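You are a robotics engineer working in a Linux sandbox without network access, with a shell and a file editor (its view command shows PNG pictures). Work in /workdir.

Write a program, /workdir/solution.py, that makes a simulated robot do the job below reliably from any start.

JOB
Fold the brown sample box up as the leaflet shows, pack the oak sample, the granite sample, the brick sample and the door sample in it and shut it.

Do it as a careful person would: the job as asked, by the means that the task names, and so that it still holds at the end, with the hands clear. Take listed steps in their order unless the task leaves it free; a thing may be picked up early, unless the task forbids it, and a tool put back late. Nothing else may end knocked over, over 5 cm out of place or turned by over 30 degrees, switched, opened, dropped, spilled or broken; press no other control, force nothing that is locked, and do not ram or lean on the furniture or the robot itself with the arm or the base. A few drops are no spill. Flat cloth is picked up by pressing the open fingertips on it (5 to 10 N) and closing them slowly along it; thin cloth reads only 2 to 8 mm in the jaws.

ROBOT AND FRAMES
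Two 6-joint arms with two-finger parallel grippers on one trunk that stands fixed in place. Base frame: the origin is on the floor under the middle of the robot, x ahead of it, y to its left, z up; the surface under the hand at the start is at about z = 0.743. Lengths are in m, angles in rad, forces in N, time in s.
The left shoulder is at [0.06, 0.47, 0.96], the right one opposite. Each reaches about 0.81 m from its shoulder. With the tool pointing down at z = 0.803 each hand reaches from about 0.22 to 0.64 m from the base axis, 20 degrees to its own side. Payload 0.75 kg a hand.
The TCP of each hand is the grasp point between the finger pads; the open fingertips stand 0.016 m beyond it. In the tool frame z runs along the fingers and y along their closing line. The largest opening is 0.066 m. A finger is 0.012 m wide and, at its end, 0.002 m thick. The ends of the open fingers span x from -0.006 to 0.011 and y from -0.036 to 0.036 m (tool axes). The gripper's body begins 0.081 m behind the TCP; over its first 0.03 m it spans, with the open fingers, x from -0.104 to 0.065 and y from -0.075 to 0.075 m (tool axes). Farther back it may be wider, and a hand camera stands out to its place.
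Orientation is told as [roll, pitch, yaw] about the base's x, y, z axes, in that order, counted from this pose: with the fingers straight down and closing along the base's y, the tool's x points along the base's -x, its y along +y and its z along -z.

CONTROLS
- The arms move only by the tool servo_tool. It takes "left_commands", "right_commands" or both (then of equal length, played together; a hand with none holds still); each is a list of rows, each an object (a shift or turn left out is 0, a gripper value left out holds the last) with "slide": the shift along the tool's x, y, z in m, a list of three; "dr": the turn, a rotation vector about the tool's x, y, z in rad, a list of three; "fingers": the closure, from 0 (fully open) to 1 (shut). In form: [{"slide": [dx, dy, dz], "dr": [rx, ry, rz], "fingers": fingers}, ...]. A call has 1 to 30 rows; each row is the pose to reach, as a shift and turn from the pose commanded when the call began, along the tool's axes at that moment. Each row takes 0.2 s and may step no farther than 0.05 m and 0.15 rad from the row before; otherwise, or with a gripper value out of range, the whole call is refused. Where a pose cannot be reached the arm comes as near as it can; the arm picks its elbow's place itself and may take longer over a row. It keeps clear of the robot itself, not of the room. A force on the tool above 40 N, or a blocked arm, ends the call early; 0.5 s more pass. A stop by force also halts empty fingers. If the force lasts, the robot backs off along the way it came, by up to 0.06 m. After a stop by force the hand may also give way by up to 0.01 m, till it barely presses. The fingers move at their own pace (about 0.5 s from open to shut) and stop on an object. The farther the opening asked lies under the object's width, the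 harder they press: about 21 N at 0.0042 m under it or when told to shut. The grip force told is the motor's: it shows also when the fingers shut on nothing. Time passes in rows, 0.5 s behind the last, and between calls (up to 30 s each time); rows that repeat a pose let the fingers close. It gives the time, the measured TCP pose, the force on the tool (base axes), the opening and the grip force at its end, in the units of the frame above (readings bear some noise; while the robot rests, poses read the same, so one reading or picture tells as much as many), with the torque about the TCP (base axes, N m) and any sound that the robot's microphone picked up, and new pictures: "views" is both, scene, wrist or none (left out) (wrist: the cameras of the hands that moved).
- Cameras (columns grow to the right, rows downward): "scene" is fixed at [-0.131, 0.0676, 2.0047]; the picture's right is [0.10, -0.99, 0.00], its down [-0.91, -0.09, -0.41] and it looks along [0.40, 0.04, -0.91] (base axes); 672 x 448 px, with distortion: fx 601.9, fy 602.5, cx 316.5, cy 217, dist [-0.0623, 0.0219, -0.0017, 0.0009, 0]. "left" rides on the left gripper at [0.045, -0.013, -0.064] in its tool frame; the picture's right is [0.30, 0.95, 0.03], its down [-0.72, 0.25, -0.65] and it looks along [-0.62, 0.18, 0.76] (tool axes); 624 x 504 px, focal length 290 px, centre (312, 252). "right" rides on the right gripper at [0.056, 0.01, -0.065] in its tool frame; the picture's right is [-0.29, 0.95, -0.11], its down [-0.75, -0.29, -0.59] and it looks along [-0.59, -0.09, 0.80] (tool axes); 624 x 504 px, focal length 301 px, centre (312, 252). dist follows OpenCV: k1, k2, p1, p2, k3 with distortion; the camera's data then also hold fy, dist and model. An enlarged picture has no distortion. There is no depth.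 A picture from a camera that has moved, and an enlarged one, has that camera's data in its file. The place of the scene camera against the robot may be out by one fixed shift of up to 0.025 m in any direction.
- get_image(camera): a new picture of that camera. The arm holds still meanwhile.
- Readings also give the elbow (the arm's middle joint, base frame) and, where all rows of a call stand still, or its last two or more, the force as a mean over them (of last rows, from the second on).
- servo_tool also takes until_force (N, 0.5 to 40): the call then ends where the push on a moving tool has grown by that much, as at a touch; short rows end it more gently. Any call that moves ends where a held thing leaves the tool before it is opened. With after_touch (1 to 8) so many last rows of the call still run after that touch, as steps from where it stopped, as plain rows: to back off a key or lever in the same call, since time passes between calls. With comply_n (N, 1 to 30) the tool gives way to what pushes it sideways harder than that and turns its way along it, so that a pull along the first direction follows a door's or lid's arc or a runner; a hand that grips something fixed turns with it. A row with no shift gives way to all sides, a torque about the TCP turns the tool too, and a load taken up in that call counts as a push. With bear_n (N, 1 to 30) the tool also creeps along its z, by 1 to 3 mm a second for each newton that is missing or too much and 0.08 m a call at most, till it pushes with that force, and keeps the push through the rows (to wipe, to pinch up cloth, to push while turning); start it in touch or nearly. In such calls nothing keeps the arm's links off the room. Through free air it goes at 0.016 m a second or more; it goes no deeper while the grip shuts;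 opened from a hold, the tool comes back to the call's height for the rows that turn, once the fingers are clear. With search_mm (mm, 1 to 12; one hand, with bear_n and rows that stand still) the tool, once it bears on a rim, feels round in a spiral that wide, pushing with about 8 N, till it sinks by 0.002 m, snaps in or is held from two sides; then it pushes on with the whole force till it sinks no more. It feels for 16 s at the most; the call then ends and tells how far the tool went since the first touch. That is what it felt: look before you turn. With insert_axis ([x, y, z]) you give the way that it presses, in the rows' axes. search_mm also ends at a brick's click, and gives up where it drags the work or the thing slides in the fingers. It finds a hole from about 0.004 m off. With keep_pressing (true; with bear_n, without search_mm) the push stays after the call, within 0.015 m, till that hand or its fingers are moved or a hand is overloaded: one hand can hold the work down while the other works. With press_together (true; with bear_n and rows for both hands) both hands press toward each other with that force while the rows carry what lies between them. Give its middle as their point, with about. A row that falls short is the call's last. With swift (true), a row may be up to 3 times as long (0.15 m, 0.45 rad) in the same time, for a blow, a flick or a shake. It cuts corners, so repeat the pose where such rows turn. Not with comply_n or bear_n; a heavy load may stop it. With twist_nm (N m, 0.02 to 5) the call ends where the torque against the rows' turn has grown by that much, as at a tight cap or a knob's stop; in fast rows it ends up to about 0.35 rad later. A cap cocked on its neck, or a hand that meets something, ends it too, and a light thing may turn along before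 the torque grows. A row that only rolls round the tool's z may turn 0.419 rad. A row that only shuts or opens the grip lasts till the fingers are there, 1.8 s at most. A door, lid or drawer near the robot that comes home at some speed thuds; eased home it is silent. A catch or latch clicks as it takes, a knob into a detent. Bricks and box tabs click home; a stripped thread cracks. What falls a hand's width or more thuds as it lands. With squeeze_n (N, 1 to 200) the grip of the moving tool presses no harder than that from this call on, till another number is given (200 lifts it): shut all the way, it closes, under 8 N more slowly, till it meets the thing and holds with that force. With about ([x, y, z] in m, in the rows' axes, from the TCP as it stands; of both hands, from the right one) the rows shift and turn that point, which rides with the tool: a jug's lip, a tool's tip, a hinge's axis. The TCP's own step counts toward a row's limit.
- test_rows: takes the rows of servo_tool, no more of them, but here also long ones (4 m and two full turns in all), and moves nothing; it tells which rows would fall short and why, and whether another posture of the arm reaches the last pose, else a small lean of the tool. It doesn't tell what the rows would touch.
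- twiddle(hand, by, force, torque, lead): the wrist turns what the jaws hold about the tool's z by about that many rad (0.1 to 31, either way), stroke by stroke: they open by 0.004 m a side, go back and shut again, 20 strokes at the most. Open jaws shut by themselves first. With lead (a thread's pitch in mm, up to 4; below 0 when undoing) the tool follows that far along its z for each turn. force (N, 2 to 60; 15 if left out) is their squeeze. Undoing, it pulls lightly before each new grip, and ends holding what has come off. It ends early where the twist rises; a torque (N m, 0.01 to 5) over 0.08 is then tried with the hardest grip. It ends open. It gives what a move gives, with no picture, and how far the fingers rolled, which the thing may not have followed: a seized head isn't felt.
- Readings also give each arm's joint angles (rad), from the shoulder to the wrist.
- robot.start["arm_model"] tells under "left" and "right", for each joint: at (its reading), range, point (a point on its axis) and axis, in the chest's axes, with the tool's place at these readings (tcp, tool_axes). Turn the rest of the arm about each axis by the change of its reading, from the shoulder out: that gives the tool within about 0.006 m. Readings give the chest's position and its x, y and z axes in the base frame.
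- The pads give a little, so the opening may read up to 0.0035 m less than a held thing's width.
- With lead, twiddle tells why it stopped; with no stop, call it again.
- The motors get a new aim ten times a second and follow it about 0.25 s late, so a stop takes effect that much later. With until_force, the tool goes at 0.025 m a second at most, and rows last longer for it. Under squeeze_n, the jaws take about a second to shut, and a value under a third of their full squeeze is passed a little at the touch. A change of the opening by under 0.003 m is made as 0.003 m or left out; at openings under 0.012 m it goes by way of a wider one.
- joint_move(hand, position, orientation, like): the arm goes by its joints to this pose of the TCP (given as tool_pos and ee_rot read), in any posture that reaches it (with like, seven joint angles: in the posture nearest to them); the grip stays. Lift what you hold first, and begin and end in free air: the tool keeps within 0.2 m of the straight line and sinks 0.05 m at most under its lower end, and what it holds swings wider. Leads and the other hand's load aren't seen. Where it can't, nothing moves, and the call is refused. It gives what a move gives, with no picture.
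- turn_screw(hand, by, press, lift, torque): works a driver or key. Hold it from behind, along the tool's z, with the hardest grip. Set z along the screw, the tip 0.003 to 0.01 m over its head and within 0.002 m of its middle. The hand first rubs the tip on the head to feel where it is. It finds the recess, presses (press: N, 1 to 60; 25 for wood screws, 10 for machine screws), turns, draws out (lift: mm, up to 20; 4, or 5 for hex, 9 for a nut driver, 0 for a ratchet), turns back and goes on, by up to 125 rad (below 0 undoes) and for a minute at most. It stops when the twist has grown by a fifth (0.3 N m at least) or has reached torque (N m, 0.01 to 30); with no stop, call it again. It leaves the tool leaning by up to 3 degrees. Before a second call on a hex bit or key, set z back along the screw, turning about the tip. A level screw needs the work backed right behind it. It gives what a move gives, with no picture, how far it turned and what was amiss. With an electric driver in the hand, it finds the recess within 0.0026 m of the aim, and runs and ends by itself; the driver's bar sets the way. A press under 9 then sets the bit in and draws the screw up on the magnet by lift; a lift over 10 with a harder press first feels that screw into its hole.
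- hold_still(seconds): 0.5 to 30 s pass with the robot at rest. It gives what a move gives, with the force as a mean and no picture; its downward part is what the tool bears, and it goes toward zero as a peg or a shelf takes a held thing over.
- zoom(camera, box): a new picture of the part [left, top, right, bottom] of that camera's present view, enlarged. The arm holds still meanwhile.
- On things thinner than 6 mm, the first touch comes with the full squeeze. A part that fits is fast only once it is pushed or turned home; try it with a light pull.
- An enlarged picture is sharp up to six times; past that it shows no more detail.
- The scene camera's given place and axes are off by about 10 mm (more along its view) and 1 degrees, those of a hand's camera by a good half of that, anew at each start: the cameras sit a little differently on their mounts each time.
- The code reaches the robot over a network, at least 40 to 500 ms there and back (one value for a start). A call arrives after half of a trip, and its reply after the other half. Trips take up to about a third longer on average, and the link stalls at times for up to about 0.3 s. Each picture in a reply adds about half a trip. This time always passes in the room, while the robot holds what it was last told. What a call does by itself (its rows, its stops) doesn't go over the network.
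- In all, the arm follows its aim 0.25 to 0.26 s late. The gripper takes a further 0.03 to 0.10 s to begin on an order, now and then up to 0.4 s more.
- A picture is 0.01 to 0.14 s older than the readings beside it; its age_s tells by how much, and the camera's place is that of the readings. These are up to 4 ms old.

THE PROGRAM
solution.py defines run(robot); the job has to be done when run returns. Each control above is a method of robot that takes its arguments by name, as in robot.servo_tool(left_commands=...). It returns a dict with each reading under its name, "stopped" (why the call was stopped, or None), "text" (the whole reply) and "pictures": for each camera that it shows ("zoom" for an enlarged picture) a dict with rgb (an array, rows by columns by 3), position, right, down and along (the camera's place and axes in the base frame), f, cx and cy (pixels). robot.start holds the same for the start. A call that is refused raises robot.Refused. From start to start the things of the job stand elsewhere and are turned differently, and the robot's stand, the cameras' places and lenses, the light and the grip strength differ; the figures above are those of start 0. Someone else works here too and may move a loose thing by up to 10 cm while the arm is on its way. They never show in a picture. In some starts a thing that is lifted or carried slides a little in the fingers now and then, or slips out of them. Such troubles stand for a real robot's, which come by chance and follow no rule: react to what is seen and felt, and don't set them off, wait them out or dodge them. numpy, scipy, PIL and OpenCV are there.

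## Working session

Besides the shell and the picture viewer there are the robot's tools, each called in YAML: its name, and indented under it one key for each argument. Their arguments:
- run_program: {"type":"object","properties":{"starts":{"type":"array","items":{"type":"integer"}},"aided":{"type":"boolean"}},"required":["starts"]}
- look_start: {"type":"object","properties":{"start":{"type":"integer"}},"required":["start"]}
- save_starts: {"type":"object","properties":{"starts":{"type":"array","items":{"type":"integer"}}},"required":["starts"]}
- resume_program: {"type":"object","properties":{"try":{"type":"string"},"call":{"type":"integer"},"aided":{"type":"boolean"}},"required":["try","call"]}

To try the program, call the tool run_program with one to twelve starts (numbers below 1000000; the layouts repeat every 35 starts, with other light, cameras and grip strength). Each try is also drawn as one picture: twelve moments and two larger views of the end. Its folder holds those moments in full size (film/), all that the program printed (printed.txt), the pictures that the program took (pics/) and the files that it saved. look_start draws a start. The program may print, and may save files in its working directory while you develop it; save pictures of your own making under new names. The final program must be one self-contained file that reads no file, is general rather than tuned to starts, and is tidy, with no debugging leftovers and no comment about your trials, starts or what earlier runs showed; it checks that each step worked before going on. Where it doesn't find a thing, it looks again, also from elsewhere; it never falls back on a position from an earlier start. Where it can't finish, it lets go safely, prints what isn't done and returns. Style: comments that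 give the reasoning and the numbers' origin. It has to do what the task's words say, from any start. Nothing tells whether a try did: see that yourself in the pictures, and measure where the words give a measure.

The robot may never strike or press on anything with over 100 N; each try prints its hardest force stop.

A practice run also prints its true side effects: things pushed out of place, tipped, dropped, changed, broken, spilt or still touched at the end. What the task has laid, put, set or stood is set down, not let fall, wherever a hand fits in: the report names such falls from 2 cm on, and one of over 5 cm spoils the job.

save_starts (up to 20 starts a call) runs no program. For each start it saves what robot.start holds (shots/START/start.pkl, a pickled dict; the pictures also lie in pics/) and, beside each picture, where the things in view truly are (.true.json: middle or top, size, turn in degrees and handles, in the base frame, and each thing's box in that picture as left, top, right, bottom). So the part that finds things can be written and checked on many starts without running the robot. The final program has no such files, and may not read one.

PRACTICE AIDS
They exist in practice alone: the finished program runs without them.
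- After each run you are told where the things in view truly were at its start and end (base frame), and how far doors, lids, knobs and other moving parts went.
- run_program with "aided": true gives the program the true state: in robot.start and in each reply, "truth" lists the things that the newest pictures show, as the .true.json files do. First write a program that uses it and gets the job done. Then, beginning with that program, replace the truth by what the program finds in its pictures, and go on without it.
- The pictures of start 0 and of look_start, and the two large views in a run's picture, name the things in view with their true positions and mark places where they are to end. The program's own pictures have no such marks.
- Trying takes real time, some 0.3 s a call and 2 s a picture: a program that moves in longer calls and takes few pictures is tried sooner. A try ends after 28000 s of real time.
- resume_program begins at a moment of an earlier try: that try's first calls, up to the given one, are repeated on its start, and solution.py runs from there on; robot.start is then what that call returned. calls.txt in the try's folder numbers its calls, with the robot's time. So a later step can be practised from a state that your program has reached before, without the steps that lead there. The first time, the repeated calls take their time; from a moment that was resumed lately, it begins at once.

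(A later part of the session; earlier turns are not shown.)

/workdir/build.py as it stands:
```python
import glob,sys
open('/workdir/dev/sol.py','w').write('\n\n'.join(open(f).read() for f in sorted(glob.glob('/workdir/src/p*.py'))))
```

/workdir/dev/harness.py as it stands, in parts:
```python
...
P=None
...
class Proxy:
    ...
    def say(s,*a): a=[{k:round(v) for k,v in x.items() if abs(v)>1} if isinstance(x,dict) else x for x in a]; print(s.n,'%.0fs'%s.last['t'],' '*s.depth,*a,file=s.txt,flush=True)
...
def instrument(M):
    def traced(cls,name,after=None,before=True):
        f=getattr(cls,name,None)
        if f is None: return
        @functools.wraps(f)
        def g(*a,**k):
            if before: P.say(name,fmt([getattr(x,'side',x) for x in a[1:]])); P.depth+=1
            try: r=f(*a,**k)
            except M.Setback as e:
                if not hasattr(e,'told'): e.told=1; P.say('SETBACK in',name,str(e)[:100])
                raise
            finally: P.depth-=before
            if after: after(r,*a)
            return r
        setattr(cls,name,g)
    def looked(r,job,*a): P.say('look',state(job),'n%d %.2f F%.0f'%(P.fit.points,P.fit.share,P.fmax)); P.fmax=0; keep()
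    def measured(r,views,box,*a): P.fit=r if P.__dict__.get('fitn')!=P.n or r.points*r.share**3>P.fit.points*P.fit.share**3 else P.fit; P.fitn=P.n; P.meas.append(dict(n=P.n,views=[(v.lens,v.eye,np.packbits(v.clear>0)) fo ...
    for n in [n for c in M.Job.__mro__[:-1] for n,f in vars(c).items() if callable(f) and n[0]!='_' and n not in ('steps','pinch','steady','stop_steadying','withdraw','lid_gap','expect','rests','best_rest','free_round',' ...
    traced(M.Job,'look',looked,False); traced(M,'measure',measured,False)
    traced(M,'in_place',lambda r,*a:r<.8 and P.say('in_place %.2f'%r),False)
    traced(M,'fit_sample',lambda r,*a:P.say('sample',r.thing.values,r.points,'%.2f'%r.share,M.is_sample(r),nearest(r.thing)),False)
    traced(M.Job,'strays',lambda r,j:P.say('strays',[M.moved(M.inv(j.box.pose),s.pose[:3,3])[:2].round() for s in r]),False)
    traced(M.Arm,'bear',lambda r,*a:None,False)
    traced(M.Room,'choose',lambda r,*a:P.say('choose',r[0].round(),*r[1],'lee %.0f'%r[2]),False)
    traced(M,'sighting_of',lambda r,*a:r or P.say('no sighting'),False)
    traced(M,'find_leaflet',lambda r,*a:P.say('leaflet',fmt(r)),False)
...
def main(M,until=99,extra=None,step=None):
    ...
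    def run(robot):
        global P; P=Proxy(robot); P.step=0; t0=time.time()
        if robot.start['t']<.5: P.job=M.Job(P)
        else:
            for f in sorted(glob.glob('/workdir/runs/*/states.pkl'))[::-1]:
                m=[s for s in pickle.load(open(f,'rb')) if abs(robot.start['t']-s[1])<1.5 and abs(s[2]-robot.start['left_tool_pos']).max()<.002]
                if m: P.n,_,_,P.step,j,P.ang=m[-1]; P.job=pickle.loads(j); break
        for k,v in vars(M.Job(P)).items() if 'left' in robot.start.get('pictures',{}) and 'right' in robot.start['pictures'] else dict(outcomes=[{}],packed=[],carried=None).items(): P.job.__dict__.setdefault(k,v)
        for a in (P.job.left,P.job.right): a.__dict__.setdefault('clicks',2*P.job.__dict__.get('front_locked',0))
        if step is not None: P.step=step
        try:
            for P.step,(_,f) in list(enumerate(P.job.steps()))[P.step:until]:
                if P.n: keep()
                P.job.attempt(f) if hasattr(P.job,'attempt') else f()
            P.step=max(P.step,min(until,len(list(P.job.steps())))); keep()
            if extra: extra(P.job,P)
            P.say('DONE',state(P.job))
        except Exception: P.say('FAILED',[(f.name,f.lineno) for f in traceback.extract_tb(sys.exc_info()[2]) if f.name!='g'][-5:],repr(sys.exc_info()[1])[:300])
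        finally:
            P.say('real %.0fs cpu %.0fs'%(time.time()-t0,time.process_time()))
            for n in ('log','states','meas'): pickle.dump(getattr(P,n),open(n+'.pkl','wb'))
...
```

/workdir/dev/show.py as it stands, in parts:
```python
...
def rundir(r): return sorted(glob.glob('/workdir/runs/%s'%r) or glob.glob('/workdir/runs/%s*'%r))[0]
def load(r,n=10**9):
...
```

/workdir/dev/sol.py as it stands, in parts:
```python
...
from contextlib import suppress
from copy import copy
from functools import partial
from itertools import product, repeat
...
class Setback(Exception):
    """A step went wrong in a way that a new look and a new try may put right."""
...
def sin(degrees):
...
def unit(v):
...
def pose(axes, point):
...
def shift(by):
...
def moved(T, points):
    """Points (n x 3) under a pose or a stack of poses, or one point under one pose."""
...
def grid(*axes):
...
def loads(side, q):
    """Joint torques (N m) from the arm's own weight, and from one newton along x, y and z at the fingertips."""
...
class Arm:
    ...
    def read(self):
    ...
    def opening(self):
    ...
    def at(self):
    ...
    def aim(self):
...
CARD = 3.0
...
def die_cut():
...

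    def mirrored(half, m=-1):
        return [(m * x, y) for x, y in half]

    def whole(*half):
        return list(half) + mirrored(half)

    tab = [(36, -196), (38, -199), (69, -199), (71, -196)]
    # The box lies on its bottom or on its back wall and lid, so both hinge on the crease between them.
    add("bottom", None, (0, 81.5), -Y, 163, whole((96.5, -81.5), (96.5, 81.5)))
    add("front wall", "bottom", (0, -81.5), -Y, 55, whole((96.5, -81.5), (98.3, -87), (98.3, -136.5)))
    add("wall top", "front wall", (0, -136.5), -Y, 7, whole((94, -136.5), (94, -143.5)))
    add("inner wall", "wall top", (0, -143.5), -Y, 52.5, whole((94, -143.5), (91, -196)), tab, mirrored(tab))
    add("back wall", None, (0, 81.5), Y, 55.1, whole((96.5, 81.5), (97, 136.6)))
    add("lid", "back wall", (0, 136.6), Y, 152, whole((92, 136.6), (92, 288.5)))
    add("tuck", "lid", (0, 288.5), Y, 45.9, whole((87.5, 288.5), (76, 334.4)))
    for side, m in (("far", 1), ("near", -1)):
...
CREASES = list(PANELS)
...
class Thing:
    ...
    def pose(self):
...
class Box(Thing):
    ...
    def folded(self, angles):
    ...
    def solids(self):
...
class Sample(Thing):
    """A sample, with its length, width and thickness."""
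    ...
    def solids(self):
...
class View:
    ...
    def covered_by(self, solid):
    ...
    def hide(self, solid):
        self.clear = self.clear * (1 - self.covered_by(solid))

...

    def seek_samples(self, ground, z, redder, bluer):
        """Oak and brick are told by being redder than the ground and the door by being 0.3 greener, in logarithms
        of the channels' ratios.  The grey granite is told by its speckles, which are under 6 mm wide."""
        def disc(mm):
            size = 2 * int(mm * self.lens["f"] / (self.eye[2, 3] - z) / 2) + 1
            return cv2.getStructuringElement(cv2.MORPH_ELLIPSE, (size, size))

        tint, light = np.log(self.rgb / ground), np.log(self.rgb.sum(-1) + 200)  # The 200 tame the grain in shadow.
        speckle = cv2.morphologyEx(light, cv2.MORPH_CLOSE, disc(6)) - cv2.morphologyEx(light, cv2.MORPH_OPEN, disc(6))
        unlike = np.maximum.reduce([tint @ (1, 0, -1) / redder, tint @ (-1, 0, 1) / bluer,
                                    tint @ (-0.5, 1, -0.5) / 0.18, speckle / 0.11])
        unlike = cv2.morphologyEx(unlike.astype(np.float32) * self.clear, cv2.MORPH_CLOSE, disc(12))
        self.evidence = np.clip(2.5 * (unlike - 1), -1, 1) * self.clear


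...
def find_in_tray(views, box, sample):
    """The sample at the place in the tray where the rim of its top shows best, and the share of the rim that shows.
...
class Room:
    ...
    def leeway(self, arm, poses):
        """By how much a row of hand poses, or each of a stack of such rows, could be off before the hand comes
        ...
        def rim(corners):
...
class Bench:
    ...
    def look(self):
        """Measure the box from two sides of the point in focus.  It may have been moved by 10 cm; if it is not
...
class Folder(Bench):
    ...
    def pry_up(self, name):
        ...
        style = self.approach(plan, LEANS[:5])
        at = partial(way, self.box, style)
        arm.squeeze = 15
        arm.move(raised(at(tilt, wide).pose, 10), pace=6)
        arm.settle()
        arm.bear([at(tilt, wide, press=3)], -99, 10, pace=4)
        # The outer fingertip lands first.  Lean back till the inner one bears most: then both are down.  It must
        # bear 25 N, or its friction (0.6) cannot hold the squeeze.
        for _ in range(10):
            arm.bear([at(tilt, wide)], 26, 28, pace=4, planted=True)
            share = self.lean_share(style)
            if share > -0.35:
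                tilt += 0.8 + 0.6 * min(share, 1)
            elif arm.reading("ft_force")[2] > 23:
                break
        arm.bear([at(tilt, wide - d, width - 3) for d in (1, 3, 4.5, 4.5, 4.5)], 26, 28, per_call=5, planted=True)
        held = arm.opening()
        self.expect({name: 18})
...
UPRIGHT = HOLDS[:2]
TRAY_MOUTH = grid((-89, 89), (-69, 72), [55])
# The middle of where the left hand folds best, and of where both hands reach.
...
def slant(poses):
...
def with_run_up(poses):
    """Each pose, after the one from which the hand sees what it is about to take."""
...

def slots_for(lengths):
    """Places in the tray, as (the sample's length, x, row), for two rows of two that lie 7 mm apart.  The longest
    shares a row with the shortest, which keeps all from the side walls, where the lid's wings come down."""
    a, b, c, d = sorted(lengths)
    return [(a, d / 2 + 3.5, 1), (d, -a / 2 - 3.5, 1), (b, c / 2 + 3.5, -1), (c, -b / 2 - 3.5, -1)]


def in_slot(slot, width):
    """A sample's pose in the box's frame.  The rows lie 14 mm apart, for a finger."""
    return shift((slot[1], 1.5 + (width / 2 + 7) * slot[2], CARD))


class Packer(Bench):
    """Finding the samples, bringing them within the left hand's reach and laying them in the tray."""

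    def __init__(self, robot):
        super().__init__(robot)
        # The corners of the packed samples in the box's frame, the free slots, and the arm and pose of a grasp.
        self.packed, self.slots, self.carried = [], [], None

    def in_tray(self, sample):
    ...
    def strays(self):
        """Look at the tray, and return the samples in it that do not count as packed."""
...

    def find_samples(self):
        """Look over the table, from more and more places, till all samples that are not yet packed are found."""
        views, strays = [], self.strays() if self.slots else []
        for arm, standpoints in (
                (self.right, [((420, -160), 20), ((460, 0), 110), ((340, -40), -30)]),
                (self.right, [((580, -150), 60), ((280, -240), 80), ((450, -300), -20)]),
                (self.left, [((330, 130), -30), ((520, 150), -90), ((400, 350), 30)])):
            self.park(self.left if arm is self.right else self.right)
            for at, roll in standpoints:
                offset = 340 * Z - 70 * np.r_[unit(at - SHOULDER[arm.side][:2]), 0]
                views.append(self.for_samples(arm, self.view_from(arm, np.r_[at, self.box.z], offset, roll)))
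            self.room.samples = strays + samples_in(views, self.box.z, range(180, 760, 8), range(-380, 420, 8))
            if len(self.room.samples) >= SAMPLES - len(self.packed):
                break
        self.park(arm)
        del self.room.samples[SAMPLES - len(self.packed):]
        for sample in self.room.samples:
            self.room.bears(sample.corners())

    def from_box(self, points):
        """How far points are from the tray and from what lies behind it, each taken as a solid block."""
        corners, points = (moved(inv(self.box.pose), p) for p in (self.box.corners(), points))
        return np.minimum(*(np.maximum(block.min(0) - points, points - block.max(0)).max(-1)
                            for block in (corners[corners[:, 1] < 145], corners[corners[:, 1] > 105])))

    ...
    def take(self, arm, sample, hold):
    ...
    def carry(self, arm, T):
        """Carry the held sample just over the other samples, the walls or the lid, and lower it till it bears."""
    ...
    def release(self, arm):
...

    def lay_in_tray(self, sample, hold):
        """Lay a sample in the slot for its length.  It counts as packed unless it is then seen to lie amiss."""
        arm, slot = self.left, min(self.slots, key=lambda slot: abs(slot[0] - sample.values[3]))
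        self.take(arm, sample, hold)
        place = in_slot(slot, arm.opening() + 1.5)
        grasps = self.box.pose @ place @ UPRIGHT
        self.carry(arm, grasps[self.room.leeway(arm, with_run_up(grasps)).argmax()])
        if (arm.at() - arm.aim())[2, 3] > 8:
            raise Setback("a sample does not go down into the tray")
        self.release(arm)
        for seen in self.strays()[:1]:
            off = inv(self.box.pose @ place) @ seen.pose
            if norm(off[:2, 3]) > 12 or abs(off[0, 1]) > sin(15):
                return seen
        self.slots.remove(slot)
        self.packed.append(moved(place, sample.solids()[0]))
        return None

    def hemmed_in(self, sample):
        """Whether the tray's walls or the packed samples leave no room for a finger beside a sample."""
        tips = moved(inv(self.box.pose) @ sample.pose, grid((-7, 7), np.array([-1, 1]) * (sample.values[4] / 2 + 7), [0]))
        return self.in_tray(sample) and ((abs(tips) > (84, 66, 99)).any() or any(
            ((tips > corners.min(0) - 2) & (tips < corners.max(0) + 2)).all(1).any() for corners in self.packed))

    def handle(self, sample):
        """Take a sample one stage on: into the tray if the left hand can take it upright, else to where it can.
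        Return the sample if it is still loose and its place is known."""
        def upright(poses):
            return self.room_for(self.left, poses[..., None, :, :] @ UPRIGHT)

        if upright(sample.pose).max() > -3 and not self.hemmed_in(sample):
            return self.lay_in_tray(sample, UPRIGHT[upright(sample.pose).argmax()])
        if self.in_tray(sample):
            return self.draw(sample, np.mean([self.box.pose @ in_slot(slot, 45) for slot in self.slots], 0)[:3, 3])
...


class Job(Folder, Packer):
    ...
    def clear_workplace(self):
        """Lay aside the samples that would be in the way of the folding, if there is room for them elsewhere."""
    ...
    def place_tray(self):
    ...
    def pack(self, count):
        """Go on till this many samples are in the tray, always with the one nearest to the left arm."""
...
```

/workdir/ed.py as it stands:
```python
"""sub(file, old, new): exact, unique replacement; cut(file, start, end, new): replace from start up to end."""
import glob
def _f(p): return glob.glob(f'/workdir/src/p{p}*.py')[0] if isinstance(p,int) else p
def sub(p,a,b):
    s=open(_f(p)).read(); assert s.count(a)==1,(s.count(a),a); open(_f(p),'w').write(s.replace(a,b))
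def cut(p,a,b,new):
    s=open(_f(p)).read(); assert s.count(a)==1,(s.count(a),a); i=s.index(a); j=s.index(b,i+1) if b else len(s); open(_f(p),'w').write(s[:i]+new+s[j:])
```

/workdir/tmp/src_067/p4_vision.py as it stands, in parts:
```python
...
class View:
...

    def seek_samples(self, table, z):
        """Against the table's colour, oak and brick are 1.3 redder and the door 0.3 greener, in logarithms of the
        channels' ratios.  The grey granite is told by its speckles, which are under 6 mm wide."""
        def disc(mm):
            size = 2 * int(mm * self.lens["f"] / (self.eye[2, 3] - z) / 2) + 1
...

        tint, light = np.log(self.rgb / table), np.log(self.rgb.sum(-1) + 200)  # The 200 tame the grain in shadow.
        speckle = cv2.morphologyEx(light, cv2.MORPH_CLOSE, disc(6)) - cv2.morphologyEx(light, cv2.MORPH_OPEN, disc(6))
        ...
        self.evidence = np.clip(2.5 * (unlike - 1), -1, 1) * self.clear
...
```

```bash
cd /workdir && cat > tmp/e.py <<'E'
from ed import *
cut(4,"    def seek_samples(self, ground, z, redder, bluer):","        def disc(mm):","""    def seek_samples(self, table, z):
        \"\"\"Against the table's colour, oak and brick are 0.9 or more redder and the door 0.3 greener, in logarithms
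        of the channels' ratios.  The grey granite is told by its speckles, which are under 6 mm wide.\"\"\"
""")
sub(4,"np.log(self.rgb / ground)","np.log(self.rgb / table)")
sub(4,"""        unlike = np.maximum.reduce([tint @ (1, 0, -1) / redder, tint @ (-1, 0, 1) / bluer,
                                    tint @ (-0.5, 1, -0.5) / 0.18, speckle / 0.11])""","""        unlike = np.maximum.reduce([tint @ (1, 0, -1) / 0.6, tint @ (-0.5, 1, -0.5) / 0.18, speckle / 0.11])""")
sub(4,"self.clear = self.clear * (1 - self.covered_by(solid))","self.clear *= 1 - self.covered_by(solid)")
sub(1,"from copy import copy\n","")
cut(9,"        # The corners of the packed samples in","    def find_samples(self):",'''        self.packed, self.slots = [], []  # The packed samples' corners in the box's frame, and the free slots.
        self.carried = None  # The arm that holds a sample, and the pose in which it took it.
        self.underway = None  # A sample that was last on its way to the tray.

    def in_tray(self, sample):
        return sample.z > self.box.z

    def for_samples(self, arm, view):
        for thing in (self.box, self.room.leaflet):
            for solid in thing.solids():
                view.hide(moved(thing.pose, widened(solid, 4)))
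        view.seek_samples(arm.table_colour, self.box.z)
        return view

    def look_in_tray(self):
        """The sample that was on its way to the tray, if it is seen in there.  In a bare tray, shadows and walls
        make up for at most 0.7 of a rim."""
        views = self.look()
        for view in views:
            view.clear *= view.covered_by(moved(self.box.pose, TRAY_MOUTH))
            for corners in self.packed:
                view.hide(moved(self.box.pose, widened(corners[1::2], 2)))
        sample, share = find_in_tray(views, self.box, self.underway)
        return sample if share > 0.75 else None

''')
sub(9,"views, strays = [], self.strays() if self.slots else []","views, strays = [], list(filter(None, [self.underway and self.look_in_tray()]))")
sub(9,"def slots_for(lengths):","""def widened(corners, by):
    return (corners[:, None] + grid((-by, by), (-by, by), [0])).reshape(-1, 3)


def slots_for(lengths):""")
cut(9,"def slots_for(lengths):","class Packer(Bench):",'''def slots_for(lengths):
    """Places in the tray for two rows of two samples, 7 mm end to end.  The longest shares a row with the
    shortest, which keeps all from the side walls, where the lid's wings come down."""
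    a, b, c, d = sorted(lengths)
    return [Slot(a, d / 2 + 3.5, 1), Slot(d, -a / 2 - 3.5, 1), Slot(b, c / 2 + 3.5, -1), Slot(c, -b / 2 - 3.5, -1)]


def in_slot(slot, width):
    """A sample's pose in the box's frame.  The rows lie 14 mm apart, for a finger."""
    return shift((slot.x, 1.5 + (width / 2 + 7) * slot.row, CARD))


''')
sub(9,"TRAY_MOUTH =",'Slot = namedtuple("Slot", "length x row")\nTRAY_MOUTH =')
cut(9,"    def lay_in_tray(self, sample, hold):","    def handle(self, sample):",'''    def lay_in_tray(self, sample, hold):
        """Lay a sample in the slot for its length.  Return it as it is then seen to lie, or else as it was felt."""
        arm, slot = self.left, min(self.slots, key=lambda slot: abs(slot.length - sample.values[3]))
        self.take(arm, sample, hold)
        self.underway, place = sample, self.box.pose @ in_slot(slot, arm.opening() + 1.5)
        self.carry(arm, place @ UPRIGHT[self.room.leeway(arm, with_run_up(place @ UPRIGHT)).argmax()])
        if (arm.at() - arm.aim())[2, 3] > 8:
            raise Setback("a sample does not go down into the tray")
        self.release(arm)
        felt = Sample(np.r_[place[:2, 3], self.box.values[2], sample.values[3:]], place[2, 3])
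        return self.look_in_tray() or felt

    def count_as_packed(self, sample):
        """Count a sample as packed if it lies in a free slot, and move the slot beside it along."""
        for slot in self.slots:
            off = inv(self.box.pose @ in_slot(slot, sample.values[4])) @ sample.pose
            if norm(off[:2, 3]) < 11 and abs(off[0, 1]) < sin(12):
                self.slots = [other._replace(x=other.x + off[0, 3] * (other.row == slot.row))
                              for other in self.slots if other is not slot]
                self.packed.append(moved(inv(self.box.pose), sample.corners()))
                self.underway = None
                return True
        return False

    def hemmed_in(self, sample):
        """Whether the tray's walls or the packed samples leave no room for a finger beside a sample."""
        aside = sample.values[4] / 2 + 7
        tips = moved(inv(self.box.pose) @ sample.pose, grid((-7, 7), (-aside, aside), [7]))
        blocked = [((tips > corners.min(0)) & (tips < corners.max(0))).all(1) for corners in self.packed]
        return self.in_tray(sample) and (np.any(blocked) or np.any(abs(tips[:, :2]) > (84, 66)))

''')
sub(9,"""        if upright(sample.pose).max() > -3 and""","""        if self.count_as_packed(sample):
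            return None
        if upright(sample.pose).max() > -3 and""")
sub(9,"        for _ in range(10):\n            if len(self.packed) >= count:","        for _ in range(12):\n            if len(self.packed) >= count:")
s=open('dev/harness.py').read().replace("'strays','release'","'look_in_tray','count_as_packed','release'").replace("    traced(M.Job,'strays',lambda r,j:P.say('strays',[M.moved(M.inv(j.box.pose),s.pose[:3,3])[:2].round() for s in r]),False)\n","    traced(M,'find_in_tray',lambda r,v,b,s:P.say('tray',M.moved(M.inv(b.pose),r[0].pose[:3,3])[:2].round(),'%.2f'%r[1]),False)\n")
open('dev/harness.py','w').write(s)
E
PYTHONPATH=. python3 tmp/e.py; cat > dev/pk.py <<'E'
"""pk.py RUN: dry run of clearing and packing"""
from show import *
def go(r):
    S=pickle.load(open(rundir(r)+'/states.pkl','rb')); J=pickle.loads([s for s in S if s[3]>=2][0][4]); out=[]; t=time.time()
    J.packed,J.slots,J.carried,J.underway,J.more_offsets=[],[],None,None,[]
    J.find_samples=J.look=J.look_in_tray=lambda:None; J.park=J.release=J.hover=lambda a:None
    J.take=lambda a,s,h:out.append('%s %s slant%.0f'%(a.side[0],s.values[:3].round(),slant(h))); J.carry=lambda a,T:out.append('>%s;'%T[:2,3].round())
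    J.left.opening=lambda:45; J.left.at=J.left.aim
    def draw(s,to): out.append('draw %s;'%s.values[:2].round()); s.values[:2]+=35*unit(to[:2]-s.values[:2]); return s
    J.draw=draw
    def slide(p): J.box.values[:3]=p
    J.slide_to=slide; J.clear_workplace(); out.append('||')
    J.box=J.box.folded({n:88 for n in CREASES}).folded({'bottom':0,'back wall':35,'lid':0,'tuck':65}); J.box.values[:3]=(400,max(200,max(s.values[1] for s in J.room.samples)+150),J.room.leaflet.values[2]); J.left.clicks=2
    try:
        J.place_tray(); out.append('tray %s'%J.box.values[:3].round())
        for k in range(1,5): J.pack(k)
    except Setback as e: out.append(str(e))
    print(r[9:],re.sub(r'\. *| +',' ',' '.join(out)),'%.0fs'%(time.time()-t))
for r in sys.argv[1:]: go(r)
E
./py dev/pk.py 075_start5 075_start10 075_start12 075_start18 075_start15; python3 -m pyflakes dev/sol.py
```

```text
5 l [425 178 50 ] slant20 >[550 101 ]; || tray [395 320 8 ] l [231 121 145 ] slant35 >[290 120 ]; l [290 120 180 ] slant0 >[359 347 ]; l [353 22 5 ] slant0 >[438 297 ]; l [550 100 90 ] slant20 >[428 76 ]; l [430 80 60 ] slant0 >[367 287 ]; r [486 1 48 ] slant20 >[392 64 ]; l [390 60 60 ] slant0 >[431 357 ]; 4s
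10 || tray [395 320 8 ] l [284 75 151 ] slant0 >[367 287 ]; l [422 -2 91 ] slant0 >[439 297 ]; l [646 120 13 ] slant46 >[494 123 ]; l [490 120 30 ] slant0 >[434 358 ]; l [537 -27 154 ] slant45 >[491 120 ]; l [490 120 210 ] slant0 >[358 347 ]; 4s
12 || tray [395 320 16 ] l [323 32 37 ] slant0 >[357 342 ]; l [428 81 78 ] slant0 >[428 362 ]; l [510 102 61 ] slant0 >[437 302 ]; r [506 6 83 ] slant45 >[350 101 ]; l [350 100 90 ] slant0 >[373 284 ]; 3s
18 || tray [395 220 -8 ] r [344 -95 47 ] slant0 >[312 -17 ]; l [310 -20 60 ] slant0 >[367 256 ]; draw [ 228 -154 ]; r [ 253 -129 76 ] slant22 >[334 0 ]; l [330 0 180 ] slant0 >[440 246 ]; r [ 456 -118 119 ] slant0 >[313 -1 ]; l [310 0 150 ] slant0 >[431 186 ]; r [ 409 -231 138 ] slant0 >[313 -22 ]; l [310 -20 150 ] slant0 >[358 196 ]; 5s
15 || tray [395 240 -16 ] draw [ 238 -123 ]; r [ 265 -100 97 ] slant36 >[310 45 ]; l [310 40 90 ] slant0 >[354 222 ]; r [405 -82 82 ] slant0 >[330 -23 ]; l [330 -20 90 ] slant0 >[427 201 ]; r [ 484 -182 70 ] slant0 >[310 -23 ]; l [310 -20 90 ] slant0 >[374 279 ]; r [ 570 -147 92 ] slant20 >[331 59 ]; l [330 60 120 ] slant0 >[446 258 ]; 6s
python3.13: No module named pyflakes
```

```bash
cd /workdir && cat > tmp/e.py <<'E'
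from ed import *
sub(9,"(corners[corners[:, 1] < 145], corners[corners[:, 1] > 105])","(corners[corners[:, 1] < 100], corners[corners[:, 1] > 100])")
E
PYTHONPATH=. python3 tmp/e.py; python3 build.py; cat solution.py
```

```text
import sys; sys.path.insert(0,'/workdir/dev')
import sol, harness
run=harness.main(sol)
```

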